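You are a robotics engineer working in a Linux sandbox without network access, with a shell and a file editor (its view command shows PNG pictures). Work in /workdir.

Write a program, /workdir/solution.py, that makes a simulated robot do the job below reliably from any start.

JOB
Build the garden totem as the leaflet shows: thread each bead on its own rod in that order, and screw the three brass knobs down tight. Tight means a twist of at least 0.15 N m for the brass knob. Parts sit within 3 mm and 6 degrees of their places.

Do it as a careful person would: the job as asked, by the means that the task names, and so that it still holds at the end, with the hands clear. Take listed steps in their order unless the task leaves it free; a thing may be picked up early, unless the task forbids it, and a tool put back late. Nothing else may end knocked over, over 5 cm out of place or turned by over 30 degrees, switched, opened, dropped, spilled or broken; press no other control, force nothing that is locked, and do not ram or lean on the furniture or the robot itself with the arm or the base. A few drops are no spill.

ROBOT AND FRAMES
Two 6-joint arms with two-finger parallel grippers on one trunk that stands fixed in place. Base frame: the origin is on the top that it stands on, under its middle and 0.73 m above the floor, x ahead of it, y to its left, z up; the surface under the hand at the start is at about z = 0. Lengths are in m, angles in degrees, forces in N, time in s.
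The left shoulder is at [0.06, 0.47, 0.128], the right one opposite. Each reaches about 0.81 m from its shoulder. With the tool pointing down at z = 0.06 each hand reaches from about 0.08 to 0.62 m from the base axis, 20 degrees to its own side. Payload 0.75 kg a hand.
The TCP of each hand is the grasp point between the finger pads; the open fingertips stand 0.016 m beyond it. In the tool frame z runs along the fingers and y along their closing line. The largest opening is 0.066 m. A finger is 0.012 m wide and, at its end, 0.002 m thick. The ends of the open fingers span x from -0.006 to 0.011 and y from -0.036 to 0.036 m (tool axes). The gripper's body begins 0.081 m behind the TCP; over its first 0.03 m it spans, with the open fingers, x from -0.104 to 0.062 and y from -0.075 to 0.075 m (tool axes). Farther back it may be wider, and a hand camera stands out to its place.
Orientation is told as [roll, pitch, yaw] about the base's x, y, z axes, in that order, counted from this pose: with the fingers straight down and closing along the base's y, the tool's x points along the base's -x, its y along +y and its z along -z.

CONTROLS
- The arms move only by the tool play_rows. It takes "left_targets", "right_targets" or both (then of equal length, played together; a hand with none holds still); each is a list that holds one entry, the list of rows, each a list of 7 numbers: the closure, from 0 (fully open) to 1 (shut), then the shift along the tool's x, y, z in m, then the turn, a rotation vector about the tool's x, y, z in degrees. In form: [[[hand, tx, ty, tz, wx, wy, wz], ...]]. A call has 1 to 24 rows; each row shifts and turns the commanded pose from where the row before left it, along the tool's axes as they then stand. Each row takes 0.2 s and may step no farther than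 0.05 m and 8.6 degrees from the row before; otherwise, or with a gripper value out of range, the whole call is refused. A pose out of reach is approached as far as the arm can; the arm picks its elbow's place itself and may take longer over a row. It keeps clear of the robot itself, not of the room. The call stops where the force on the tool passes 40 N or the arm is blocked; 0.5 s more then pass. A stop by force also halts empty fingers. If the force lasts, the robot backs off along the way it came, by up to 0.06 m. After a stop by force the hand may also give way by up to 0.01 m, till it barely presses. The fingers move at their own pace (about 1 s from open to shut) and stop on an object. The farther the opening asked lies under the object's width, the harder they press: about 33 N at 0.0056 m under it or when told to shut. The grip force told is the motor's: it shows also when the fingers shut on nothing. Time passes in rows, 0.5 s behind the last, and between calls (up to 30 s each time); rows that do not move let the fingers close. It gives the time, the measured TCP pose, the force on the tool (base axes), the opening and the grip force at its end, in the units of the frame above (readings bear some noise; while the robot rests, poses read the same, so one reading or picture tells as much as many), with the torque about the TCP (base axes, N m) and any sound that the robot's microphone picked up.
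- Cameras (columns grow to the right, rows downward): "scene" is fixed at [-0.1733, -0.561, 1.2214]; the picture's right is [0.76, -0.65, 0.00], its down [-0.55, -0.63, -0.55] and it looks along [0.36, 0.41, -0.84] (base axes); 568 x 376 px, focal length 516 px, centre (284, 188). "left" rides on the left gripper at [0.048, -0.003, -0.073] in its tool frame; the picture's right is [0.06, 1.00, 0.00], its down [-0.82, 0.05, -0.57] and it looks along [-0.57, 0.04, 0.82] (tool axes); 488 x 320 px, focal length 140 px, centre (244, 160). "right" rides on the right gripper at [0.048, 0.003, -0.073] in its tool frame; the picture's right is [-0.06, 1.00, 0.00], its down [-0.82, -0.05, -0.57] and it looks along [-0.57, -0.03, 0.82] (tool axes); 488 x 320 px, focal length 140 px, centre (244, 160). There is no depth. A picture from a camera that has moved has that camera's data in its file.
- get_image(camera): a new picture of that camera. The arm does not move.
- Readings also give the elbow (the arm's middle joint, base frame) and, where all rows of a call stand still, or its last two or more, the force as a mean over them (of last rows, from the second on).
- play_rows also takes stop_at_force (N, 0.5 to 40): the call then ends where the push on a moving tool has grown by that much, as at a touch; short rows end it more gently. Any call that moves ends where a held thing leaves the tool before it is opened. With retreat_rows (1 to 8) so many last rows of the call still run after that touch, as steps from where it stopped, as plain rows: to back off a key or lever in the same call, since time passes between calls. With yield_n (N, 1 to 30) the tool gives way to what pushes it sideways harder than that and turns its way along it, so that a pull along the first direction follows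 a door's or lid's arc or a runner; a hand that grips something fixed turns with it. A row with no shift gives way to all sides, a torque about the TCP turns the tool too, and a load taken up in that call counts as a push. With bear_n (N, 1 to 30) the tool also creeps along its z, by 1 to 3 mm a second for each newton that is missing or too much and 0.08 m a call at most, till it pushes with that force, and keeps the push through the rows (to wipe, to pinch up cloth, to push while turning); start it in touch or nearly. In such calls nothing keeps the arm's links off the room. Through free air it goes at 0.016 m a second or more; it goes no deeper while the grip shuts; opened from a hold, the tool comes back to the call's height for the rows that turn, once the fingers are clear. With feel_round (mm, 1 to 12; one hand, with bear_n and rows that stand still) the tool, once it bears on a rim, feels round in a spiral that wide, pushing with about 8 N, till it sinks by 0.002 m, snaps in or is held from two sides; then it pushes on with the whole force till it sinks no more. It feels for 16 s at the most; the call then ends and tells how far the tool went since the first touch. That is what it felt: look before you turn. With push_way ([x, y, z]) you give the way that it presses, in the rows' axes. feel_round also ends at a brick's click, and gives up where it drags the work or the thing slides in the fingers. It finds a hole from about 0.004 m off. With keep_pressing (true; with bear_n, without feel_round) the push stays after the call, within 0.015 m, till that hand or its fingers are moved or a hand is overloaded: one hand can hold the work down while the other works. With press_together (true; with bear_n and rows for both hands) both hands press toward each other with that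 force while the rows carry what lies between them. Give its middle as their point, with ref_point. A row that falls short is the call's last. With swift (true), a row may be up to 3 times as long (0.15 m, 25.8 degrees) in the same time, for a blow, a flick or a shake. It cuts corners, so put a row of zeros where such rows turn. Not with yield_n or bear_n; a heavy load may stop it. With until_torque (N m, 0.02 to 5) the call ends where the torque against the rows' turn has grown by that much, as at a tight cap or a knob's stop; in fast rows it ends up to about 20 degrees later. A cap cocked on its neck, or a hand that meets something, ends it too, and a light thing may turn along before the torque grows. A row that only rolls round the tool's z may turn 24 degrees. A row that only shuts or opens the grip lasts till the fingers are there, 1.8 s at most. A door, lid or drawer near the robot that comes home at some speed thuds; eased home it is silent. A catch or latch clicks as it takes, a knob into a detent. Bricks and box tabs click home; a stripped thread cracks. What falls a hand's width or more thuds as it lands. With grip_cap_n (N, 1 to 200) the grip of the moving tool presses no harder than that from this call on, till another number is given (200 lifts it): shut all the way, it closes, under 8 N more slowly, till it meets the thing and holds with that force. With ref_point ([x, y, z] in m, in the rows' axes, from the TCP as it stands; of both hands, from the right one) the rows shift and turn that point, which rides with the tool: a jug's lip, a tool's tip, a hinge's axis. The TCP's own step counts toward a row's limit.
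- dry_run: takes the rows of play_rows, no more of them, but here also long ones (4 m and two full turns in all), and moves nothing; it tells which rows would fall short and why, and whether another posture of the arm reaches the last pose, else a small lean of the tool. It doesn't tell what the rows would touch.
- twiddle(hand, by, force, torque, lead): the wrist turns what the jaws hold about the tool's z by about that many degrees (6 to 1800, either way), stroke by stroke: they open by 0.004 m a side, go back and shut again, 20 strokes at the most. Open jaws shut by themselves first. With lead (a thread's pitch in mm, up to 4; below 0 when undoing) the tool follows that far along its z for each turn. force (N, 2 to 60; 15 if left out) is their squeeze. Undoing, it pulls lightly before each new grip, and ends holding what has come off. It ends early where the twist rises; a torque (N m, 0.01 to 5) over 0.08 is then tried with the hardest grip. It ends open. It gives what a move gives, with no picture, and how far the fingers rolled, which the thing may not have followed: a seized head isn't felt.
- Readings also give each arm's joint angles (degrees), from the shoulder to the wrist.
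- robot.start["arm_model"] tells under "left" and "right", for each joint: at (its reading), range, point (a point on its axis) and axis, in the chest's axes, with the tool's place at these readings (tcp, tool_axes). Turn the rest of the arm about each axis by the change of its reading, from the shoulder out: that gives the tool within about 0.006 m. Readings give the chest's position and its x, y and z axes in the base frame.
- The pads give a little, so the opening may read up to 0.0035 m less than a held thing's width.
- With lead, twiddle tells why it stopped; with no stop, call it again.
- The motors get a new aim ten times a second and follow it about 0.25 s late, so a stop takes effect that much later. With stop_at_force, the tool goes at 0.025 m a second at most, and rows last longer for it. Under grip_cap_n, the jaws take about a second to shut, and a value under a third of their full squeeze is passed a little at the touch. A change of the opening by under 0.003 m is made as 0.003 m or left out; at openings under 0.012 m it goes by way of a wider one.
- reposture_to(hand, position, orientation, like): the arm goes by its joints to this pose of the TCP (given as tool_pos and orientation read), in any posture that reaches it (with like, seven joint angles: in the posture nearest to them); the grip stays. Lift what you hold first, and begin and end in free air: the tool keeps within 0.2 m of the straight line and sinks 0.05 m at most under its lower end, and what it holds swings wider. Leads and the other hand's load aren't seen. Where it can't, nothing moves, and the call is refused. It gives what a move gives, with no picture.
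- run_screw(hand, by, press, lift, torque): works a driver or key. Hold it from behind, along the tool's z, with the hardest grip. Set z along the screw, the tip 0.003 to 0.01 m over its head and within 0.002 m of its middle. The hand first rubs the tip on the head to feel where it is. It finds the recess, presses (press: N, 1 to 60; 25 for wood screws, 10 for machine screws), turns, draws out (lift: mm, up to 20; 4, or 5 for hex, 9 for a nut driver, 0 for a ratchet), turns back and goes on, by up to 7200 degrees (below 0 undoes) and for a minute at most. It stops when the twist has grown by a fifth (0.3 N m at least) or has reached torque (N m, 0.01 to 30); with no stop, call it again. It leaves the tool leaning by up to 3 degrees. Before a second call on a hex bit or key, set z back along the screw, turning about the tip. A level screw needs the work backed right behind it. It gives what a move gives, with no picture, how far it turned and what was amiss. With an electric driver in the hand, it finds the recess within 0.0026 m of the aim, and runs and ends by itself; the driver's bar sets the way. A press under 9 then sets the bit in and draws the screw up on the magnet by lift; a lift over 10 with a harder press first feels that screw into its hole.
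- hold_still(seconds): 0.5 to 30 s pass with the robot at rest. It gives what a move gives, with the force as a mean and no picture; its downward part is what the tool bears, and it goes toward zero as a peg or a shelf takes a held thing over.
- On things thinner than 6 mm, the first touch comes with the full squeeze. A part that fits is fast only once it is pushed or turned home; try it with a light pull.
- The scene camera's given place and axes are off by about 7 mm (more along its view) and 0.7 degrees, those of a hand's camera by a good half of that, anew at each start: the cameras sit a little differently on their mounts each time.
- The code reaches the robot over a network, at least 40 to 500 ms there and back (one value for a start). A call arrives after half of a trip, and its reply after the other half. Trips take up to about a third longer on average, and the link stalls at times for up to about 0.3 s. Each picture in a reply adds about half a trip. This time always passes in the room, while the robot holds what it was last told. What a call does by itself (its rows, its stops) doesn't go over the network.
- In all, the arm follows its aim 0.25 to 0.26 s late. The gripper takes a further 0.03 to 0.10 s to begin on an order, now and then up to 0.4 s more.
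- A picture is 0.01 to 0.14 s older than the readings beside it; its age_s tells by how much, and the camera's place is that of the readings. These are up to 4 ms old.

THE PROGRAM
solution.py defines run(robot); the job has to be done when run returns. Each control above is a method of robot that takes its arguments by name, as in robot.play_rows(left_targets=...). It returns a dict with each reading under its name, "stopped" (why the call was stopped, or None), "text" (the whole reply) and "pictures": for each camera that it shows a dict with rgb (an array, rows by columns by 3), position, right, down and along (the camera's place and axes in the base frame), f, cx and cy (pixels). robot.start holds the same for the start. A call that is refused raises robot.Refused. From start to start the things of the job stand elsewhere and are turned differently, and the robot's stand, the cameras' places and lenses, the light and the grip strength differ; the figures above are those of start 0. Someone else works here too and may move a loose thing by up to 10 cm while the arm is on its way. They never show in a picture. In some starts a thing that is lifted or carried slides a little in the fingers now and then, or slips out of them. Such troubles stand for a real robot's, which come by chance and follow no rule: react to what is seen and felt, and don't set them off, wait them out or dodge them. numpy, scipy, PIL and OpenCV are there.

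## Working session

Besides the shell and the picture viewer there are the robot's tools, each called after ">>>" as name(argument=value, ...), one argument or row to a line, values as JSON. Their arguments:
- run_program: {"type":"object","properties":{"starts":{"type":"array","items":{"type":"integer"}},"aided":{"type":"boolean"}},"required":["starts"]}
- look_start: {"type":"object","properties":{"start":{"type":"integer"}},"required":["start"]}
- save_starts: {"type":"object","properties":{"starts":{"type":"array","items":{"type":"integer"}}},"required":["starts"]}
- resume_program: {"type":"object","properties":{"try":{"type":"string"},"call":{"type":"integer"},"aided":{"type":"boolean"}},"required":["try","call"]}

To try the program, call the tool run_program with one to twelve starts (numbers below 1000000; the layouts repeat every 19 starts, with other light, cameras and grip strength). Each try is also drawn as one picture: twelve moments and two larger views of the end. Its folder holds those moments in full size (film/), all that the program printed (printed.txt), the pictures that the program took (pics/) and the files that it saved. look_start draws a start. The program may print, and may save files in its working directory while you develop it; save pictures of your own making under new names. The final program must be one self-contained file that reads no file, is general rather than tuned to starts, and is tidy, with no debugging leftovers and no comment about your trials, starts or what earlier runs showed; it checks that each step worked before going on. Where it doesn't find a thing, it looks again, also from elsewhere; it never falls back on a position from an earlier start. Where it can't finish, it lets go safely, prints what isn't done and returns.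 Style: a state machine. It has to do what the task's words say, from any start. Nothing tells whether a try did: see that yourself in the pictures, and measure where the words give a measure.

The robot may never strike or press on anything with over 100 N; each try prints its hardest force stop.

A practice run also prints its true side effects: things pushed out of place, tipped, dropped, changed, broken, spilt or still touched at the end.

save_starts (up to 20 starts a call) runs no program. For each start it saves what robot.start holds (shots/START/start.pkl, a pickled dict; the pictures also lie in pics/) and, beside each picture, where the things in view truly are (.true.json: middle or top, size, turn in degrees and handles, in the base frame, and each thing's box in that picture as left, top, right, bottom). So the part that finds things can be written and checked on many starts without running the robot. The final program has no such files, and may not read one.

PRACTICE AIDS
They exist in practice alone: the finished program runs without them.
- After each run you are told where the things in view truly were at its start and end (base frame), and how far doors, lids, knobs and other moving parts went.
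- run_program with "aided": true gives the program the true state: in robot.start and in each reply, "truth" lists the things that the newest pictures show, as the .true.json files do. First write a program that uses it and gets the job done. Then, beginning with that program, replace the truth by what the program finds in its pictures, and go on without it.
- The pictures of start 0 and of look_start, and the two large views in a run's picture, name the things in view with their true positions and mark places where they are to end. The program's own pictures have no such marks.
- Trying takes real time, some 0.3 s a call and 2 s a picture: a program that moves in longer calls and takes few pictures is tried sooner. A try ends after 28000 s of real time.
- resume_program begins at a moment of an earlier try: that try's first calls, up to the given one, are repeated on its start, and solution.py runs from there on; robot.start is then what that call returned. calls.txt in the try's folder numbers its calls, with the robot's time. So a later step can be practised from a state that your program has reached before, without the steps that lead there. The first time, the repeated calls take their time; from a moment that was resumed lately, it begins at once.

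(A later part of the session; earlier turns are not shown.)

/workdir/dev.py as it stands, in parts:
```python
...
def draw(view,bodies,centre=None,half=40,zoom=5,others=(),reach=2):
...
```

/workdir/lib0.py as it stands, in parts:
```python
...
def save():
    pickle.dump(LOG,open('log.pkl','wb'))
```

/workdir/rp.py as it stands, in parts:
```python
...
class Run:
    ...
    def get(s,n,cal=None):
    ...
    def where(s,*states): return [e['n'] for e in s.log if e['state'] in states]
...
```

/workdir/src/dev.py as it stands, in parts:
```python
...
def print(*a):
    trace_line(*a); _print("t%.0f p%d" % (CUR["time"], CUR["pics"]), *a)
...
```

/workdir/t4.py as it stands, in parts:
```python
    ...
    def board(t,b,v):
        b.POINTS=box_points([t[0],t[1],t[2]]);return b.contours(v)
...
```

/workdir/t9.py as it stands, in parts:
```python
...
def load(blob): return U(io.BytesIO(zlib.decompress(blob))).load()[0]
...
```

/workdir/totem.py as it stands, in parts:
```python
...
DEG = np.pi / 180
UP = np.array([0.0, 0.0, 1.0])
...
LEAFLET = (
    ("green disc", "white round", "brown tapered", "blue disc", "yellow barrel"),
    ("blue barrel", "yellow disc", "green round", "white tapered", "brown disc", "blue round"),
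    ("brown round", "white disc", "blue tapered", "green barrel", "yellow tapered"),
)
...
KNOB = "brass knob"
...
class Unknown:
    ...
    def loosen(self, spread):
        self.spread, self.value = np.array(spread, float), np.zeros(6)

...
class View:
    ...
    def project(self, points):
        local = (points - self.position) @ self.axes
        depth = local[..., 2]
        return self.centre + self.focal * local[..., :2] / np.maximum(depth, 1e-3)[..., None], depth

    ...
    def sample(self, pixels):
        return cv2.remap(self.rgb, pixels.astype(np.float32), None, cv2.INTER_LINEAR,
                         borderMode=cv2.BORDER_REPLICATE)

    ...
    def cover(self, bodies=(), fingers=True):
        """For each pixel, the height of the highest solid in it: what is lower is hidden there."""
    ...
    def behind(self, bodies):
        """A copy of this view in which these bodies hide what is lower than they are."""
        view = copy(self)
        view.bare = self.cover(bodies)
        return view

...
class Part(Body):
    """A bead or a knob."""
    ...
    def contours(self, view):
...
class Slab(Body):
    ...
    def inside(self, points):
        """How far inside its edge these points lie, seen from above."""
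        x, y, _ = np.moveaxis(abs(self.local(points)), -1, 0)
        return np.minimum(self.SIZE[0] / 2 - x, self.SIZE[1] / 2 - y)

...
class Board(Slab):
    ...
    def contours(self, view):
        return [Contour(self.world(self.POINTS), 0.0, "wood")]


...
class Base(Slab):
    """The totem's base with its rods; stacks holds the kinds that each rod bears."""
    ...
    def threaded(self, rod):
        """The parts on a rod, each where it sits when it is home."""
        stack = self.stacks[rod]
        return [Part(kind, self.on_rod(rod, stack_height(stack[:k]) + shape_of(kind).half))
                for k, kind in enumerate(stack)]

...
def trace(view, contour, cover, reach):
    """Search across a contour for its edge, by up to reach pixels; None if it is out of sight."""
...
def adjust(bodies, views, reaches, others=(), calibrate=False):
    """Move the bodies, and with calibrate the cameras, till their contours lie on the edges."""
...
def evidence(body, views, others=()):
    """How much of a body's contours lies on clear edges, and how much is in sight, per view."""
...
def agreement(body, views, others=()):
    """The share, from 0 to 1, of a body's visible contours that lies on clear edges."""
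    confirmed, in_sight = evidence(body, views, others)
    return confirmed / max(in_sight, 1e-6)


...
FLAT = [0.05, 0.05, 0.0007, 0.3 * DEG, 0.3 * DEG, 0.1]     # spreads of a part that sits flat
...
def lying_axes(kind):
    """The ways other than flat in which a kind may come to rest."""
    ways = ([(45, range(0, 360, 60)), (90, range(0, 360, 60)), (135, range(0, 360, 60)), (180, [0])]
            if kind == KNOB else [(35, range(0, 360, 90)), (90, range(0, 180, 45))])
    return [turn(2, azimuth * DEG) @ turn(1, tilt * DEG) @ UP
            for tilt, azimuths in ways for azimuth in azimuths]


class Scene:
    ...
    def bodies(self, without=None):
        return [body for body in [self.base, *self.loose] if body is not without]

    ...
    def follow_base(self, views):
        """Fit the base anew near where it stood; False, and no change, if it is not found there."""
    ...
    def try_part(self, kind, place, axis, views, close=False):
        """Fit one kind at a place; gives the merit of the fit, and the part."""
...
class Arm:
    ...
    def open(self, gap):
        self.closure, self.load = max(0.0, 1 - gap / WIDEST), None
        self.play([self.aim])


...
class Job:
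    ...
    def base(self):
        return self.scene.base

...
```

```bash
cd /workdir; cat src/dev.py; cat rp.py; cat t9.py; cat t10.py; cat e4.py; cat resume.py; cat dev.py; nproc
```

```text
# ======================= development wrappers =======================
import pickle, time, traceback, copy as _copy
cv2.setNumThreads(1)
np.set_printoptions(precision=1, suppress=True, linewidth=200)
LOG = []
_print = print
TRACE = open("trace.txt", "w")
def trace_line(*a): _print(*a, file=TRACE, flush=True)
def print(*a):
    trace_line(*a); _print("t%.0f p%d" % (CUR["time"], CUR["pics"]), *a)
CUR = {"state": None, "job": None, "pics": 0, "calls": 0, "time": 0, "truth": None}
_note = Arm.note
def note(self, reply):
    CUR["calls"] += 1; CUR["time"] = reply["time"]; CUR["gf"] = max(CUR.get("gf", 0), reply[self.side + "_gripper_force"])
    heard = [l for l in reply["text"].split("\n") if "heard" in l]
    if heard or reply.get("stopped"): (trace_line if "torque grew" in str(reply.get("stopped")) else print)("    !", CUR["time"], heard, str(reply.get("stopped"))[:110])
    return _note(self, reply)
Arm.note = note
def look(self):
    r = self.robot.get_image(camera=self.side)
    self.picture = r["pictures"][self.side]
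    view = self.last_view(); self.reading = view.reading
    CUR["pics"] += 1; CUR["calls"] += 1; CUR["truth"] = r.get("truth")
    job = CUR["job"]
    LOG.append(dict(n=CUR["pics"], call=CUR["calls"], state=CUR["state"], side=self.side, gap=self.gap, truth=r.get("truth"), rod=job.rod,
                    picture={k: v for k, v in self.picture.items() if k != "rgb"},
                    blob=pickle.dumps(pack(job))))
    return view
Arm.look = look
def pk(b):
    return None if b is None else (getattr(b, "kind", None), b.position, b.axes)
def pack(job):
    s = job.scene
    d = dict(load=pk(job.arm.load), part=pk(job.part), cal={k: (a.calibration.joints.value, a.calibration.mount.value, a.calibration.wood, a.calibration.camera_position, a.calibration.camera_axes) for k, a in job.arms.items()})
    if s: d.update(board=pk(s.board), leaflet=pk(s.leaflet), base=pk(s.base), stacks=s.base.stacks, loose=[pk(p) for p in s.loose])
    return d
def mm(v): return str((np.asarray(v) * 1000).round(1)).replace("  ", " ")
def wrap(cls, name, show):
    f = getattr(cls, name) if cls else globals()[name]
    def g(*a, **k):
        r = f(*a, **k)
        t = show(r, *a, **k)
        if t: trace_line("    ", name, t)
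        return r
    setattr(cls, name, g) if cls else globals().__setitem__(name, g)
_agreement = agreement
def inroom(load, v):
    p = Part(load.kind, v.from_tool(load.position), v.tool_axes @ load.axis); p.held = True; return p
def agreement(*a, **k):
    CUR["agree"] = r = _agreement(*a, **k); return r
wrap(None, "fit_load", lambda r, v: "%.2f %s tilt %.0f (was %s %.0f) gap %.1f" % (_agreement(inroom(r, v), [v]) if r else 0, r and mm(r.position), np.arctan2(r.axis[0], -r.axis[2]) / DEG if r else 0, mm(v.load.position), np.arctan2(v.load.axis[0], -v.load.axis[2]) / DEG, v.gap * 1000))
wrap(Scene, "follow_base", lambda r, s, v: "%s %.2f %s %s" % (r, CUR["agree"], mm(s.base.value[:3]), s.base.value[3:] / DEG))
_frod = Scene.follow_rod
def frod(s, rod, view):
    p = s.base.position; r = _frod(s, rod, view); trace_line("     follow_rod", r, "%.2f" % CUR["agree"], mm(s.base.position - p), "tip", mm(s.base.tip(rod))); return r
Scene.follow_rod = frod
wrap(Scene, "topmost", lambda r, s, rod, v, *a: "%.2f %s" % (CUR["agree"], r and mm(r.position - s.base.threaded(rod)[-1].position)))
wrap(Scene, "gap_below", lambda r, s, k, rod, v: "%.1f" % (r * 1000))
wrap(Scene, "follow_part", lambda r, s, p, v: "%s %.2f %s at %s" % (r, CUR["agree"], mm(p.value[:3]), mm(p.position)))
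wrap(Scene, "recognise", lambda r, s, p, v: "%s %.2f %s tilt %.0f" % (r, _agreement(p, v), mm(p.position), p.tilt / DEG))
wrap(Scene, "in_doubt", lambda r, s, p, v: r and "%s %s %.2f" % (p.kind, mm(p.position), CUR["agree"]))
wrap(Scene, "review", lambda r, s, v, **k: r and "found; last %s %s" % (s.loose[-1].kind, mm(s.loose[-1].position)))
wrap(Arm, "feel_down", lambda r, a: mm(a.point(a.load.mouth) - CUR["job"].base.tip(CUR["job"].rod)))
wrap(Arm, "centre", lambda r, a, o, p, t: mm(a.point(o) - p))
wrap(Arm, "move", lambda r, a, o, p, *x, **k: CUR["state"] in ("thread", "release", "regrip", "put_down", "grasp", "shift_base", "catch_thread", "probe") and mm(a.point(o) - p))
wrap(Job, "best_plan", lambda r, j, t: "none" if not r else "%s cost %.1f lean %.0f slant %.0f rod %s at %s gap %.0f" % (r.side, r.cost, angle_between(r.axes[:, 2], -UP) / DEG, angle_between(r.load.axis, -UP) / DEG, r.on_rod, mm(r.point), r.gap * 1000))
wrap(Arm, "roll", lambda r, a, x, *o, **k: CUR["state"] in ("screw", "tighten") and "%.0f -> %.0f twist %.2f gap %.1f" % (x / DEG, a.reading[5] / DEG, a.twist, a.gap * 1000))
STOP = RESUME = None
SNAP = {}
import zlib, base64, types
def snapshot(job, name):
    d = dict(job.__dict__); d.pop("robot"); d.pop("survey", None); arms = {}
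    for k, a in job.arms.items():
        arms[k] = b = copy(a); b.robot = None; b.picture = dict(a.picture, rgb=np.zeros(a.picture["rgb"].shape, np.uint8))
    d["arms"], d["arm"] = arms, arms[job.arm.side]
    d["blind"] = [types.SimpleNamespace(position=v.position) for v in job.blind]
    return name, zlib.compress(pickle.dumps((d, name, dict(pics=CUR["pics"], calls=CUR["calls"]))), 1)
def run(robot):
    import sys
    if getattr(sys.modules.get(__name__), "Job", None) is not Job:
        sys.modules[__name__] = types.ModuleType("snapshots"); sys.modules[__name__].__dict__.update(globals())
    job = CUR["job"] = Job.__new__(Job) if RESUME else Job(robot)
    def state_wrap(name):
        f = getattr(Job, name)
        def g(self):
            CUR["state"] = name
            if name == "choose" and STOP and STOP(self): return None
            if self.scene: SNAP[CUR["calls"] - 2] = snapshot(self, name)
            if name != "choose": trace_line("%s t%.0f c%d p%d cpu%.0f" % (name, CUR["time"], CUR["calls"] - 2, CUR["pics"], time.process_time()), "" if self.rod is None else "rod %d %s #%d" % (self.rod, self.base.stacks[self.rod][-1] if self.rod in self.unproved else self.wanted(self.rod), self.attempts[self.rod]))
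            return f(self)
        g.__name__ = name
        setattr(Job, name, g)
    for name in STATES: state_wrap(name)
    try:
        if RESUME:
            d, name, cur = pickle.loads(zlib.decompress(base64.b64decode(RESUME)))
            d["robot"] = robot
            for a in d["arms"].values(): a.robot = robot
            job.tries, job.blind = 0, []; job.__dict__.update(d); CUR.update(cur); job.arm.note(robot.start); CUR["calls"] -= 1
            job.survey = getattr(job, name)
        job.run()
        print("END t%.0f c%d p%d cpu%.0f" % (CUR["time"], CUR["calls"], CUR["pics"], time.process_time()), job.tight, [len(s) for s in job.base.stacks], "grip", CUR["gf"])
    except Exception:
        print(traceback.format_exc())
    finally:
        pickle.dump(LOG, open("log.pkl", "wb")); pickle.dump(SNAP, open("snap.pkl", "wb"))
STATES = "survey choose search examine approach grasp inspect put_down aim thread release verify catch_thread probe screw regrip tighten recover finish shift_base".split()
STATES = [s for s in STATES if hasattr(Job, s)]
from dev import *
import glob,json
from PIL import Image
class Run:
    def __init__(s,name):
        s.dir=glob.glob(f'/workdir/runs/{name}*')[0];s.log=pickle.load(open(s.dir+'/log.pkl','rb'))
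        s.files=[f for f in sorted(glob.glob(s.dir+'/pics/*.png'),key=lambda f:int(os.path.basename(f).split('_')[0])) if not os.path.basename(f).startswith('000')]
        s.files=s.files[-len(s.log):]
    def get(s,n,cal=None):
        n-=s.log[0]['n']-1;e=s.log[n-1];d=pickle.loads(e['blob']);c=Calibration.__new__(Calibration);c.side=e['side']
        j,m,c.wood,c.camera_position,c.camera_axes=(pickle.loads(s.log[cal-1]['blob']) if cal else d)['cal'][c.side]
        c.joints=Unknown(np.array([0.9,0.6,0.7,2.3,1.5,2.3])*DEG);c.mount=Unknown([0.004]*3+[0.4*DEG]*3);c.joints.value=j;c.mount.value=m
        def P(t):
            if t is None: return None
            p=Part(t[0],t[1]);p.axes=t[2];return p
        pic=dict(e['picture'],rgb=np.array(Image.open(s.files[n-1]).convert('RGB')))
        v=View(c,pic,e['gap'],P(d['load']));v.entry=e;S=None
        if 'base' in d:
            S=Scene.__new__(Scene);S.board=Board(*d['board'][1:]);S.leaflet=Leaflet(*d['leaflet'][1:]);S.base=Base(*d['base'][1:],d['stacks'])
            S.base.stacks=d['stacks'];S.loose=[P(t) for t in d['loose']];S.mistakes=[]
            S.part=min(S.loose,key=lambda p:np.linalg.norm(p.position-d['part'][1]),default=None) if d['part'] else None
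        return v,S
    def where(s,*states): return [e['n'] for e in s.log if e['state'] in states]
def room(load,v):
    p=Part(load.kind,v.from_tool(load.position),v.tool_axes@load.axis);p.held=True;p.frame=v.tool_axes;return p
import re,glob,sys,pickle,zlib,types
import totem
from totem import *
sys.modules.setdefault('solution',totem)
class U(pickle.Unpickler):
    def find_class(s,m,n):
        return getattr(totem,n) if hasattr(totem,n) and m.split('.')[0] not in('numpy','collections','builtins','types','scipy') else super().find_class(m,n)
import io
def load(blob): return U(io.BytesIO(zlib.decompress(blob))).load()[0]
if __name__=='__main__':
  for r in sorted(glob.glob('runs/051*')+glob.glob('runs/04[67]*')+glob.glob('runs/036_start40')+glob.glob('runs/037_start64')):
    S=pickle.load(open(r+'/snap.pkl','rb'));L=open(r+'/trace.txt').read().split('\n');last=None;k=0
    for i,l in enumerate(L):
        if re.match(r'[a-z_]+ t\d',l):
            w=l.split()
            if w[0]=='catch_thread':
                k=k+1 if last=='probe' else 0
                if k<3:
                    d=load(S[int(w[2][1:])][1]);a=d['arm'];b=d['scene'].base;rod=d['rod']
                    nx=next(x.split()[0] for x in L[i+1:] if re.match(r'[a-z_]+ t\d',x))
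                    m=(a.point(a.load.mouth)-b.tip(rod))*1000;ax=a.pose[1]
                    kax=ax@a.load.axis
                    lim=min(150*DEG,WRIST_RANGE-4*DEG-a.reading[4])
                    print(r[9:],w[1],'r%d'%rod,a.side[0],k,'m %.1f %.1f %.1f'%tuple(m),'knob %.1f %.1f'%tuple(kax[:2]/DEG),'base %.1f %.1f'%tuple(b.axes[:2,2]/DEG),'z %.1f'%(a.load.position[2]*1000),'stroke %.0f'%((lim-a.reading[5])/DEG),L[i+1].split('[')[-1].split()[-1].strip(']') or L[i+1].split()[-2],nx[:3])
            last=w[0]
from t9 import *
rows=[]
for r in sorted(glob.glob('runs/051*')+glob.glob('runs/04[67]*')+glob.glob('runs/036_start40')+glob.glob('runs/037_start64')):
    S=pickle.load(open(r+'/snap.pkl','rb'));L=open(r+'/trace.txt').read().split('\n');last=None;k=0
    for i,l in enumerate(L):
        if re.match(r'[a-z_]+ t\d',l):
            w=l.split()
            if w[0]=='inspect':
                d=load(S[int(w[2][1:])][1]) if int(w[2][1:]) in S else None
                g=d['arm'].load.position*1000 if d and d['arm'].load else None
                m_=re.search(r'\(was \[(.*?)\]',L[i+1]); g=np.array(m_.group(1).split(),float) if m_ else None
            if w[0]=='catch_thread':
                k=k+1 if last=='probe' else 0
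                d=load(S[int(w[2][1:])][1]);a=d['arm'];b=d['scene'].base;rod=d['rod']
                nx=next(x.split()[0] for x in L[i+1:] if re.match(r'[a-z_]+ t\d',x))
                m=(a.point(a.load.mouth)-b.tip(rod))*1000;ax=a.pose[1];mt=m@ax
                if k==0 or (k==1 and m[2]>-8): rows.append((nx[:3],k,r[14:],rod,a.side[0],*mt,*a.load.position*1000,g[0],g[2]))
            last=w[0]
for x in sorted(rows,key=lambda x:(x[0],x[1],x[8])): print('%s %d %s r%d %s  mt %5.1f %5.1f %4.1f  load %4.1f %4.1f %4.1f  grasp %4.1f %4.1f'%x)
A=np.array([x[5:] for x in rows if x[0]=='reg']);print(A.mean(0),A.std(0));print(np.corrcoef(A.T).round(2))
from rp import *
import zlib,types
np.set_printoptions(precision=1,suppress=True)
sys.modules['solution']=sys.modules['snapshots']=T
class U(pickle.Unpickler):
    def find_class(s,m,n):
        return getattr(T,n) if hasattr(T,n) and isinstance(getattr(T,n),type) and not m.startswith(('numpy','collections','types')) else super().find_class(m,n)
import io
def snap(run,call):
    name,blob=pickle.load(open(f'/workdir/runs/{run}/snap.pkl','rb'))[call]
    d,name,cur=U(io.BytesIO(zlib.decompress(blob))).load()
    j=Job.__new__(Job);j.tries=0;j.blind=[];j.__dict__.update(d);return j
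if __name__=='__main__':
    j=snap('031_start45',150)
    P=j.planner;a=j.arm
    print(a.side,a.joints/DEG,a.pose[0]*1000,a.gap,P.room(a.side,a.joints[None],a.gap)*1000,P.strain(a.side,a.joints))
    plan=j.best_plan(lambda p:p.grasp(j.part,j.rod,j.shunned));g=plan.joints(plan.point+plan.way_out)
    print(g/DEG,P.room(a.side,g[None],a.gap)*1000)
    try: print(np.array(P.route(a,g))/DEG)
    except Interrupted as e: print(e)
    print([t*1000 for t in P.tips])
import sys,pickle,base64,subprocess
run,call=sys.argv[1],int(sys.argv[2])
name,blob=pickle.load(open(f'/workdir/runs/{run}/snap.pkl','rb'))[call]
print('resume in',name)
subprocess.run(['python','build.py','dev','RESUME=%r'%base64.b64encode(blob).decode(),*sys.argv[3:]])
import os
os.environ['OPENBLAS_NUM_THREADS']='1'
import pickle,time,sys
import totem as T
from totem import *
from mont import mont
cv2.setNumThreads(1)
np.set_printoptions(precision=4,suppress=True,linewidth=200)
def load(n,true_cal=False):
    G=pickle.load(open(f'/workdir/gt/{n}.pkl','rb'));st=G['start'];cals={}
    for h in SIDES:
        R=Rotation.from_euler('xyz',st[h+'_orientation'],degrees=True).as_matrix()@TOOL_DOWN
        c=cals[h]=Calibration(h,st['pictures'][h],np.array(st[h+'_tool_pos']),R)
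        if true_cal:
            x=G['cal'][h];c.joints.value=x[:6].copy();c.mount.value=np.r_[x[6:9],c.camera_axes@x[9:]]
    V=[View(cals[v['h']],v['pic'],0.0659) for v in G['views']]
    return G,cals,V
def draw(view,bodies,centre=None,half=40,zoom=5,others=(),reach=2):
    if centre is None: x0=y0=0;w,h=view.size
    else:
        p=view.project(np.array(centre))[0];x0,y0=int(p[0])-half,int(p[1])-half;w=h=2*half
    M=np.array([[zoom,0,-x0*zoom+(zoom-1)/2],[0,zoom,-y0*zoom+(zoom-1)/2]],float)
    im=np.clip(cv2.warpAffine(view.rgb,M,(int(w*zoom),int(h*zoom)),flags=cv2.INTER_CUBIC),0,255).astype(np.uint8)
    for b in bodies:
        cover=view.cover(fingers=False) if b.held else view.cover(others)
        for c in b.contours(view):
            t=trace(view,c,cover,reach)
            if t is None: continue
            t=list(vars(t).values())[:4];px=view.project(t[0])[0]
            for p,n,f,cl in zip(px,*t[1:]):
                a=M@[*p,1];e=M@[*(p+n*f),1]
                cv2.circle(im,tuple((a*16).astype(int)),int(10+2*zoom),(255,0,0),-1,cv2.LINE_AA,4)
                if cl>0.15: cv2.circle(im,tuple((e*16).astype(int)),int(8+2*zoom),(0,255,255) if cl>0.5 else (255,0,255),-1,cv2.LINE_AA,4)
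    return im
2
```

```bash
cd /workdir; cat src/p1_geometry.py | sed -n 1,80p; cat crop.py mont.py; grep -n -i "green barrel" runs/051_start57/trace.txt | head -40
```

```text
"""Build the garden totem: thread sixteen beads on three rods and screw three knobs down tight.

The hand cameras survey the table and calibrate both arms on what they see. A state machine then
takes the parts one by one in the leaflet's order: look, grasp, check, thread or screw, check.
Lengths are in metres and angles in radians, unless a name says degrees.
"""
from collections import Counter
from copy import copy
from dataclasses import dataclass
from itertools import product

import cv2
import numpy as np
from scipy.spatial.transform import Rotation

DEG = np.pi / 180
UP = np.array([0.0, 0.0, 1.0])

# ---------------------------------------------------------------------------------------------
# The kit
# ---------------------------------------------------------------------------------------------

# The leaflet's rods from left to right as seen from the label, each from the bottom up.
LEAFLET = (
    ("green disc", "white round", "brown tapered", "blue disc", "yellow barrel"),
    ("blue barrel", "yellow disc", "green round", "white tapered", "brown disc", "blue round"),
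    ("brown round", "white disc", "blue tapered", "green barrel", "yellow tapered"),
)
RODS = range(len(LEAFLET))
KNOB = "brass knob"
BEADS = [kind for stack in LEAFLET for kind in stack]

BOARD_SIZE = np.array([0.28, 0.76, 0.012])
BASE_SIZE = np.array([0.0886, 0.2288, 0.0295])    # the label lies along the base's -x edge
SHEET_SIZE, SHEET_LEAN = np.array([0.297, 0.42, 0]), 30 * DEG
ROD_PLACES = (0.08, 0.0, -0.08)               # along the base's y
ROD_RADIUS = 0.0028
THREAD = 0.010                                # a rod's length above its last bead
TRAVEL, PITCH = 0.0065, 0.001                 # how far a knob screws down in all, and in a turn


def circle(radius, height, count=32):
    angle = np.arange(count) * 2 * np.pi / count
    return np.stack([radius * np.cos(angle), radius * np.sin(angle), np.full(count, height)], 1)


class Shape:
    """A convex solid of revolution about z, given by (radius, height) corners in millimetres.

    The last corner is the rim of its flat face; hole is the rim of the hole in that face.
    """

    def __init__(self, corners, hole, symmetric=True):
        corners = np.array(corners) / 1000
        self.symmetric, self.face, self.hole = symmetric, corners[-1], np.array(hole) / 1000
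        self.corners = np.r_[corners, corners * [1, -1]] if symmetric else corners
        self.points = np.concatenate([circle(*corner) for corner in self.corners])
        self.radius, self.half = self.corners.max(0)

    def extent(self, cosine):
        """How far the solid reaches in a direction that has this cosine to its axis."""
        return (self.corners @ [np.sqrt(np.maximum(0.0, 1 - cosine ** 2)), cosine]).max(0)


SHAPES = {
    "disc": Shape([(26, 3.8), (12.1, 8.5)], (3.45, 6.5)),
    "round": Shape([(17.3, 5), (9.2, 14)], (3.45, 12)),
    "tapered": Shape([(21.5, 3.1), (9.1, 11.4)], (3.45, 9.4)),
    "barrel": Shape([(15, 5), (13.6, 13)], (3.45, 11)),
    "knob": Shape([(2, 11), (5.5, 10.1), (9, 7.9), (11.4, 5.2), (12.5, 2.5), (12.4, -11)],
                  (4.2, -11), symmetric=False),
}


def shape_of(kind):
    return SHAPES[kind.split()[1]]


def stack_height(kinds):
    return sum(2 * shape_of(kind).half for kind in kinds)
import sys,glob,numpy as np
from PIL import Image
from mont import mont
def pic(run,n):
    fs=sorted((f for f in glob.glob(f'/workdir/runs/{run}/pics/*.png')),key=lambda f:(int(f.split('/')[-1].split('_')[0]),f))
    fs=[f for f in fs if not f.split('/')[-1].startswith('000_')]
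    return fs[n-1]
if __name__=='__main__':
    out,cols,scale=sys.argv[1],int(sys.argv[2]),float(sys.argv[3]); box=eval(sys.argv[4])
    ims=[];labels=[]
    for a in sys.argv[5:]:
        run,ns=a.split(':')
        for n in ns.split(','):
            im=Image.open(pic(run,int(n))).convert('RGB'); ims.append(np.array(im.crop(box) if box else im)); labels.append(run[4:]+' p'+n)
    mont(ims,out,cols,scale,labels)
import sys, numpy as np
from PIL import Image, ImageDraw
def mont(files, out, cols=2, scale=1, labels=None):
    ims=[Image.open(f).convert('RGB') if isinstance(f,str) else Image.fromarray(f) for f in files]
    ims=[i.resize((int(i.width*scale),int(i.height*scale)),Image.LANCZOS) for i in ims]
    w=max(i.width for i in ims);h=max(i.height for i in ims)
    rows=(len(ims)+cols-1)//cols
    M=Image.new('RGB',(w*cols,h*rows))
    for k,i in enumerate(ims):
        d=ImageDraw.Draw(i)
        l=labels[k] if labels else (files[k] if isinstance(files[k],str) else str(k))
        d.text((2,2),str(l)[-40:],fill=(255,0,255))
        M.paste(i,((k%cols)*w,(k//cols)*h))
    M.save(out)
if __name__=='__main__':
    mont(sys.argv[4:],sys.argv[1],int(sys.argv[2]),float(sys.argv[3]))
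312:approach t754 c348 p90 cpu36 rod 2 green barrel #1
315:examine t767 c353 p91 cpu37 rod 2 green barrel #2
317:search t773 c358 p93 cpu38 rod 2 green barrel #3
319:     review found; last green barrel [ 412.1 -295.  31.1]
320:examine t812 c380 p103 cpu45 rod 2 green barrel #4
322:approach t827 c385 p105 cpu45 rod 2 green barrel #4
325:examine t838 c389 p106 cpu46 rod 2 green barrel #5
327:search t844 c394 p108 cpu47 rod 2 green barrel #6
330:verify t928 c436 p127 cpu57 rod 2 green barrel #6
338:     review found; last green barrel [448.9 145.3 25. ]
339:examine t945 c442 p130 cpu63 rod 2 green barrel #7
341:search t959 c447 p132 cpu64 rod 2 green barrel #8
344:verify t1025 c482 p148 cpu68 rod 2 green barrel #8
351:     review found; last green barrel [ 413. -312.6  22.4]
352:examine t1045 c489 p151 cpu73 rod 2 green barrel #9
354:search t1059 c495 p153 cpu73 rod 2 green barrel #10
356:     review found; last green barrel [ 340.3 -561.1  25.1]
418:examine t1236 c579 p179 cpu84 rod 2 green barrel #11
420:search t1249 c585 p181 cpu86 rod 2 green barrel #12
423:verify t1333 c628 p201 cpu98 rod 2 green barrel #12
456:search t1402 c659 p208 cpu101 rod 2 green barrel #13
459:verify t1484 c702 p228 cpu113 rod 2 green barrel #13
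467:search t1502 c708 p231 cpu118 rod 2 green barrel #14
470:     review found; last green barrel [ 304.8 -515.7  12.7]
471:examine t1583 c751 p251 cpu123 rod 2 green barrel #15
473:search t1596 c756 p253 cpu124 rod 2 green barrel #16
476:verify t1669 c792 p269 cpu133 rod 2 green barrel #16
540:     review found; last green barrel [ 418. -306.3  25. ]
554:     in_doubt green barrel [ 418. -306.3  25. ] 0.12
560:     in_doubt green barrel [ 418. -306.3  25. ] 0.13
564:     in_doubt green barrel [ 418. -306.3  25. ] 0.05
629:     in_doubt green barrel [ 418. -306.3  25. ] 0.07
630:     review found; last green barrel [ 417.4 -304.9  25. ]
936:Not done: rod 3 from the left lacks all from the green barrel on.
```

```bash
cd /workdir; cat > g1.py <<'E'
from rp import *
R=Run('051_start57')
ims=[]
for n in (91,92,93):
    v,S=R.get(n)
    print(n,v.entry['state'],v.calibration.side,S.part and (S.part.kind,S.part.position*1000), np.exp(v.calibration.wood))
    if S.part is None: continue
    p=S.part
    adjust([p],[v],(8,4,2)) if False else None
    p.loosen(FLAT);adjust([p],[v],(8,4,2))
    cov=v.cover()
    for c in p.contours(v):
        t=trace(v,c,cov,2)
        if t: print('   ',c.inside,c.outside,len(t.clarity),'clar %.2f'%t.clarity.mean(),'off %.2f'%np.abs(t.offsets).mean())
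    print('  agree',agreement(p,[v]))
    ims.append(draw(v,[],p.position,half=30,zoom=6));ims.append(draw(v,[p],p.position,half=30,zoom=6))
    px=v.project(p.position)[0]
    tint=np.array(v.tint(v.sample(px+np.c_[np.arange(-24,25,2),np.zeros(25)+4][None])))[:,0]
    print(np.round(tint,2))
Image.fromarray(np.vstack([np.hstack(ims[0::2]),np.hstack(ims[1::2])])).save('o.png')
E
python g1.py
```

```text
91 approach right ('green barrel', array([ 413.2746, -297.6744,   24.655 ])) [182.9156 146.8215 114.2284]
    green None 40 clar 0.25 off 0.67
    None green 40 clar 0.27 off 0.50
    dark None 17 clar 0.65 off 1.18
  agree 0.17849152485225978
[[ 0.    0.01  0.01  0.01 -0.03 -0.03  0.01  0.05  0.07  0.06  0.07  0.06  0.07  0.07  0.07  0.06  0.07  0.08  0.05 -0.05 -0.09 -0.02  0.   -0.    0.  ]
 [ 0.02  0.01  0.01  0.01  0.01  0.05  0.03  0.04  0.05  0.04  0.05  0.04  0.04  0.02  0.06  0.04  0.04  0.06  0.07  0.07  0.04  0.02  0.04  0.02  0.02]
 [-0.02 -0.03 -0.04 -0.07 -0.13 -0.48 -0.34 -0.27 -0.3  -0.33 -0.38 -0.47 -0.61 -0.57 -0.51 -0.4  -0.4  -0.41 -0.36 -0.32 -0.19 -0.   -0.01  0.01  0.02]]
92 examine right ('green barrel', array([ 413.2746, -297.6744,   24.655 ])) [182.9156 146.8215 114.2284]
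    green None 40 clar 0.35 off 1.10
    None green 40 clar 0.44 off 0.88
    dark None 28 clar 0.24 off 0.97
  agree 0.1797308239491743
[[-0.04 -0.02  0.05  0.06  0.07  0.07  0.07  0.06  0.08  0.08  0.31  0.39  0.31  0.49  0.19  0.15  0.08  0.08  0.08  0.07  0.09  0.08  0.01 -0.05  0.01]
 [ 0.06  0.07  0.04  0.05  0.06  0.06  0.04  0.05  0.04  0.04  0.52  0.17  0.05  0.28  0.29  0.15  0.07  0.07  0.08  0.07  0.05  0.08  0.1   0.07  0.04]
 [-0.76 -0.64 -0.44 -0.44 -0.44 -0.45 -0.42 -0.48 -0.62 -0.94 -2.37 -3.11 -3.18 -3.01 -1.88 -1.25 -0.76 -0.7  -0.71 -0.7  -0.73 -0.72 -0.73 -0.56 -0.46]]
93 examine right ('green barrel', array([ 413.2746, -297.6744,   24.655 ])) [182.9156 146.8215 114.2284]
    green None 40 clar 0.29 off 0.79
    None green 40 clar 0.30 off 0.36
    dark None 32 clar 0.80 off 0.94
  agree 0.23212764121427337
[[ 0.01 -0.   -0.11 -0.23 -0.25 -0.1  -0.    0.03  0.03  0.02  0.03  0.02  0.03  0.06  0.26  0.41  0.31  0.23  0.1   0.08  0.06  0.03  0.03  0.03  0.03]
 [ 0.12  0.16  0.19  0.21  0.15  0.09  0.01  0.02  0.03  0.02  0.02  0.01  0.    0.03  0.31  0.71  0.5   0.31  0.08  0.06  0.05  0.    0.01  0.02  0.01]
 [-0.74 -0.94 -1.1  -1.17 -1.   -0.51 -0.01  0.03  0.03  0.05  0.05  0.06  0.   -0.38 -1.54 -2.15 -1.9  -1.42 -0.73 -0.49 -0.27  0.04  0.09  0.1   0.1 ]]
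```

View /workdir/o.png

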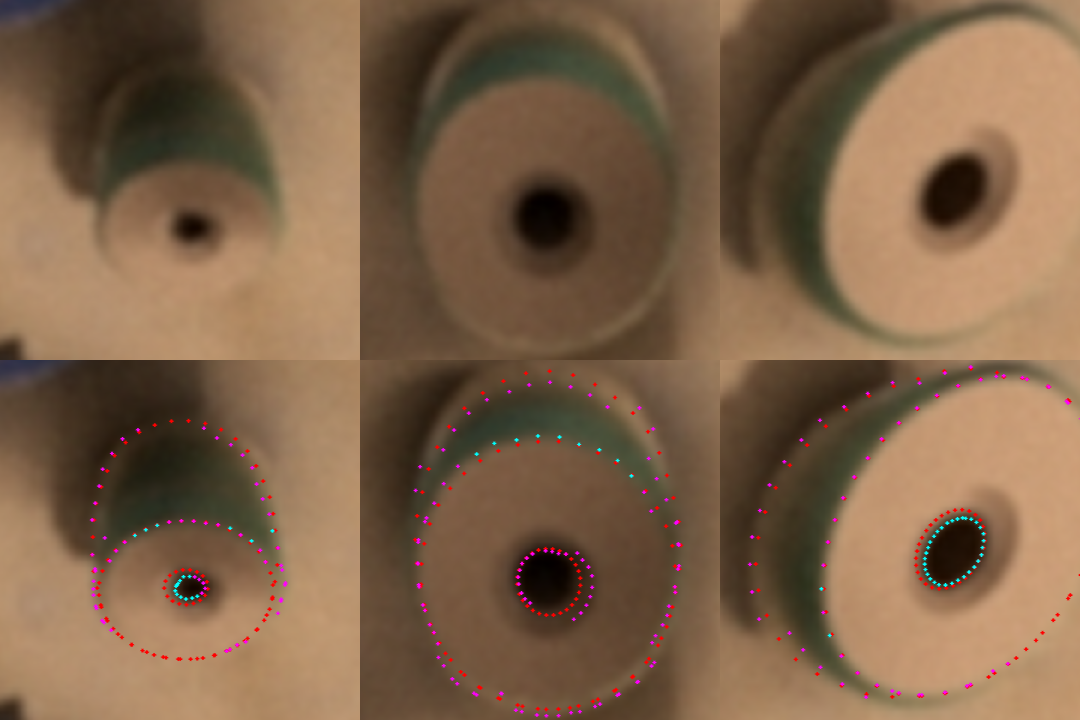

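```bash
cd /workdir; cat > g2.py <<'E'
from rp import *
import collections
rng=np.random.default_rng(0)
DATA=[]
for d in sorted(glob.glob('runs/051*')+glob.glob('runs/04[67]*')):
    R=Run(d[5:])
    for n in R.where('approach'):
        v,S=R.get(n)
        if S.part is None: continue
        DATA.append((d[5:],n,v,S))
pickle.dump(DATA,open('/tmp/appr.pkl','wb'))
print(len(DATA))
E
time python g2.py
cat > g3.py <<'E'
from rp import *
import collections
DATA=pickle.load(open('/tmp/appr.pkl','rb'))
def ev(only=None):
    rng=np.random.default_rng(0)
    pos=collections.defaultdict(list);neg=collections.defaultdict(list);wrong=collections.defaultdict(list)
    for r,n,v,S in DATA:
        p0=S.part
        if only and only not in p0.kind: continue
        def fit(p):
            p.loosen(FLAT if p.tilt<2*DEG else [0.05,0.05,0.001,0.05,0.05,0.05]);o=S.bodies(without=p0)
            adjust([p],[v],(8,4,2),o);return agreement(p,[v],o)
        pos[p0.kind].append(fit(copy(p0)))
        k=0
        for _ in range(12):
            q=copy(p0);q.position=p0.position+np.r_[rng.uniform(-0.07,0.07,2),0]
            if S.board.inside(q.position)>0.02 and S.base.inside(q.position)<-0.03 and all(np.linalg.norm(q.position-o.position)>o.shape.radius+q.shape.radius+0.004 for o in S.loose) and evidence(q,[v],S.bodies())[1]>4*q.shape.radius:
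                neg[p0.kind].append(fit(q));k+=1
                if k==2: break
    for k in sorted(pos): print('%-15s'%k,np.round(np.sort(pos[k])[:5],2),'med %.2f'%np.median(pos[k]),' neg',np.round(np.sort(neg[k])[-4:],2),len(neg[k]))
if __name__=='__main__': ev()
E
time python g3.py
```

```text
362
blue barrel     [0.24 0.28 0.31 0.32 0.33] med 0.36  neg [0.05 0.06 0.1  0.11] 27
blue disc       [0.01 0.64 0.69 0.78 0.78] med 0.82  neg [0.   0.01 0.03 0.05] 28
blue round      [0.3  0.34 0.36 0.42 0.48] med 0.50  neg [0.   0.01 0.03 0.04] 28
blue tapered    [0.4  0.6  0.65 0.65 0.66] med 0.75  neg [0.   0.   0.04 0.04] 27
brass knob      [0.28 0.43 0.51 0.53 0.55] med 0.81  neg [0.04 0.05 0.06 0.07] 175
brown disc      [0.   0.58 0.65 0.68 0.69] med 0.75  neg [0.   0.   0.   0.04] 27
brown round     [0.35 0.43 0.47 0.49 0.51] med 0.57  neg [0.   0.   0.04 0.05] 32
brown tapered   [0.42 0.44 0.49 0.5  0.54] med 0.75  neg [0.   0.   0.   0.03] 25
green barrel    [0.03 0.18 0.19 0.24 0.25] med 0.39  neg [0.06 0.06 0.06 0.07] 28
green disc      [0.02 0.7  0.7  0.71 0.73] med 0.76  neg [0.   0.   0.   0.04] 20
green round     [0.25 0.28 0.31 0.35 0.35] med 0.52  neg [0.   0.01 0.03 0.04] 26
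white disc      [0.49 0.55 0.62 0.69 0.71] med 0.84  neg [0.04 0.04 0.04 0.05] 25
white round     [0.38 0.44 0.44 0.45 0.45] med 0.51  neg [0.07 0.08 0.1  0.14] 23
white tapered   [0.02 0.5  0.52 0.71 0.76] med 0.81  neg [0.04 0.04 0.07 0.64] 26
yellow barrel   [0.2  0.21 0.27 0.29 0.29] med 0.36  neg [0.06 0.06 0.06 0.06] 26
yellow disc     [0.59 0.6  0.63 0.64 0.64] med 0.70  neg [0.   0.02 0.03 0.03] 24
yellow tapered  [0.34 0.5  0.54 0.55 0.63] med 0.67  neg [0. 0. 0. 0.] 27
real	0m7.459s
user	0m3.824s
sys	0m3.274s

real	0m12.085s
user	0m11.574s
sys	0m0.508s
```

```bash
cd /workdir; cat > g4.py <<'E'
from rp import *
import collections
pos=collections.defaultdict(list);neg=collections.defaultdict(list)
def top(S,rod,view):
    seated=S.base.threaded(rod)[-1]
    rest=Base(S.base.position,S.base.axes,S.base.stacks);rest.stacks[rod]=rest.stacks[rod][:-1]
    view=view.behind([rest])
    part=Part(seated.kind,seated.position,UP,[0.001,0.001,0.004,0,0,0]);adjust([part],[view],(8,4,2))
    d=part.position-seated.position
    return agreement(part,[view]) if np.linalg.norm(d)<0.008 and abs(d[2])<0.006 else 0,evidence(part,[view])[1]
for d in sorted(glob.glob('runs/051*')+glob.glob('runs/04[67]*')):
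    R=Run(d[5:])
    for n in R.where('verify'):
        v,S=R.get(n);rod=v.entry['rod']
        if not S.base.stacks[rod] or KNOB in S.base.stacks[rod]: continue
        if not S.follow_base([v]): continue
        pos[S.base.stacks[rod][-1]].append((round(top(S,rod,v)[0],2),d[14:],n))
        st=S.base.stacks[rod]
        if len(st)<len(LEAFLET[rod]):
            st.append(LEAFLET[rod][len(st)]);neg[st[-1]].append(round(top(S,rod,v)[0],2));st.pop()
for k in sorted(pos): print('%-15s'%k,sorted(pos[k])[:4],'med %.2f'%np.median([p[0] for p in pos[k]]),' neg',np.sort(neg[k])[-4:])
R=Run('051_start57')
for ns in ((92,93),(104,105),(107,108),(152,153)):
    V=[R.get(n)[0] for n in ns];S=R.get(ns[0])[1];p=S.part
    V=[v.behind(S.base.parts) for v in V]
    tr=[S.try_part(p.kind,p.position,a,V,close=True) for a in [UP,p.axis,*lying_axes(p.kind)]]
    print(ns,p.position*1000,[('%.3f'%s,'%.2f'%agreement(q,V),int(q.tilt/DEG)) for s,q in sorted(tr,key=lambda t:-t[0])[:5]])
E
time python g4.py 2>&1 | sed 's/np.float64//g'
```

```text
blue barrel     [(0, '62', 28), ((0.25), '70', 28), ((0.32), '57', 28), ((0.32), '71', 28)] med 0.35  neg []
blue disc       [((0.58), '72', 88), ((0.63), '57', 86), ((0.74), '67', 106), ((0.76), '73', 65)] med 0.79  neg [0.   0.   0.01 0.01]
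blue round      [(0, '75', 102), ((0.36), '71', 107), ((0.38), '74', 102), ((0.38), '75', 103)] med 0.53  neg [0.03 0.03 0.07 0.07]
blue tapered    [((0.47), '57', 56), ((0.58), '68', 82), ((0.66), '75', 56), ((0.69), '61', 75)] med 0.73  neg [0.   0.   0.01 0.04]
brown disc      [((0.54), '71', 86), ((0.56), '57', 179), ((0.6), '69', 83), ((0.62), '63', 112)] med 0.77  neg [0.   0.   0.   0.02]
brown round     [((0.32), '73', 37), ((0.48), '62', 33), ((0.49), '67', 47), ((0.51), '71', 32)] med 0.58  neg []
brown tapered   [((0.43), '66', 59), ((0.43), '71', 55), ((0.52), '69', 53), ((0.53), '73', 53)] med 0.66  neg [0.   0.01 0.01 0.02]
green barrel    [(0, '57', 128), (0, '57', 202), (0, '57', 203), (0, '57', 229)] med 0.15  neg [0.07 0.07 0.12 0.15]
green disc      [((0.61), '67', 24), ((0.66), '73', 29), ((0.68), '70', 24), ((0.69), '71', 24)] med 0.72  neg []
green round     [((0.3), '71', 59), ((0.44), '61', 71), ((0.44), '75', 52), ((0.53), '57', 52)] med 0.60  neg [0.01 0.01 0.01 0.02]
white disc      [((0.49), '67', 71), ((0.51), '72', 72), ((0.54), '75', 44), ((0.55), '71', 49)] med 0.61  neg [0.09 0.11 0.13 0.14]
white round     [((0.41), '66', 47), ((0.42), '71', 41), ((0.45), '63', 60), ((0.47), '69', 41)] med 0.58  neg [0.1  0.1  0.1  0.11]
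white tapered   [((0.3), '73', 69), ((0.39), '67', 110), ((0.54), '68', 103), ((0.56), '66', 80)] med 0.60  neg [0.13 0.13 0.13 0.16]
yellow barrel   [(0, '57', 172), (0, '67', 119), (0, '68', 118), (0, '69', 78)] med 0.29  neg [0.11 0.12 0.12 0.13]
yellow disc     [((0.45), '70', 40), ((0.48), '63', 64), ((0.51), '71', 45), ((0.53), '68', 61)] med 0.61  neg [0.01 0.02 0.02 0.02]
yellow tapered  [((0.31), '67', 146), ((0.35), '73', 85), ((0.42), '66', 102), ((0.5), '70', 93)] med 0.54  neg [0.03 0.05 0.09 0.09]
(92, 93) [ 413.2746 -297.6744   24.655 ] [('0.007', '0.23', 4), ('0.007', '0.23', 4), ('0.004', '0.22', 11), ('-0.003', '0.19', 16), ('-0.006', '0.15', 85)]
(104, 105) [ 412.1115 -294.9721   31.1463] [('0.015', '0.27', 3), ('0.001', '0.20', 26), ('-0.000', '0.20', 85), ('-0.003', '0.19', 25), ('-0.006', '0.17', 20)]
(107, 108) [ 413.3134 -297.2718   24.8411] [('0.009', '0.24', 2), ('0.009', '0.24', 2), ('-0.002', '0.19', 16), ('-0.006', '0.15', 88), ('-0.007', '0.15', 85)]
(152, 153) [ 412.9623 -312.5905   22.4026] [('-0.013', '0.06', 85), ('-0.013', '0.09', 73), ('-0.014', '0.09', 81), ('-0.015', '0.06', 60), ('-0.016', '0.09', 44)]
real	0m37.868s
user	0m37.474s
sys	0m0.140s
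```

```bash
cd /workdir; sed -i "s/^for k in sorted(pos).*/for k in ('green barrel','yellow barrel','blue barrel'): print(k,[(float(a),b,c) for a,b,c in sorted(pos[k],key=lambda t:t[1:])])/; /^R=Run('051_start57')/,\$d" g4.py; python g4.py
```

```text
green barrel [(0.0, '57', 128), (0.07, '57', 129), (0.19, '57', 130), (0.04, '57', 149), (0.07, '57', 151), (0.0, '57', 202), (0.0, '57', 203), (0.07, '57', 204), (0.0, '57', 229), (0.1, '57', 230), (0.04, '57', 231), (0.0, '57', 270), (0.0, '57', 271), (0.06, '57', 272), (0.43, '61', 107), (0.33, '62', 102), (0.39, '63', 100), (0.37, '66', 84), (0.0, '67', 114), (0.46, '67', 115), (0.42, '68', 114), (0.42, '69', 74), (0.37, '70', 81), (0.33, '71', 75), (0.44, '72', 96), (0.47, '73', 73), (0.27, '74', 86), (0.35, '75', 73)]
yellow barrel [(0.0, '57', 172), (0.34, '57', 173), (0.31, '61', 132), (0.34, '62', 109), (0.29, '63', 106), (0.34, '66', 88), (0.0, '67', 119), (0.31, '67', 120), (0.0, '68', 118), (0.3, '68', 119), (0.0, '69', 78), (0.39, '69', 79), (0.29, '70', 85), (0.29, '71', 79), (0.27, '72', 100), (0.3, '73', 77), (0.3, '74', 90), (0.27, '75', 77)]
blue barrel [(0.32, '57', 28), (0.37, '61', 47), (0.0, '62', 28), (0.38, '62', 29), (0.38, '63', 28), (0.4, '66', 28), (0.36, '67', 28), (0.37, '68', 49), (0.36, '69', 28), (0.25, '70', 28), (0.32, '71', 28), (0.33, '72', 41), (0.35, '73', 33), (0.35, '74', 28), (0.32, '75', 28)]
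```

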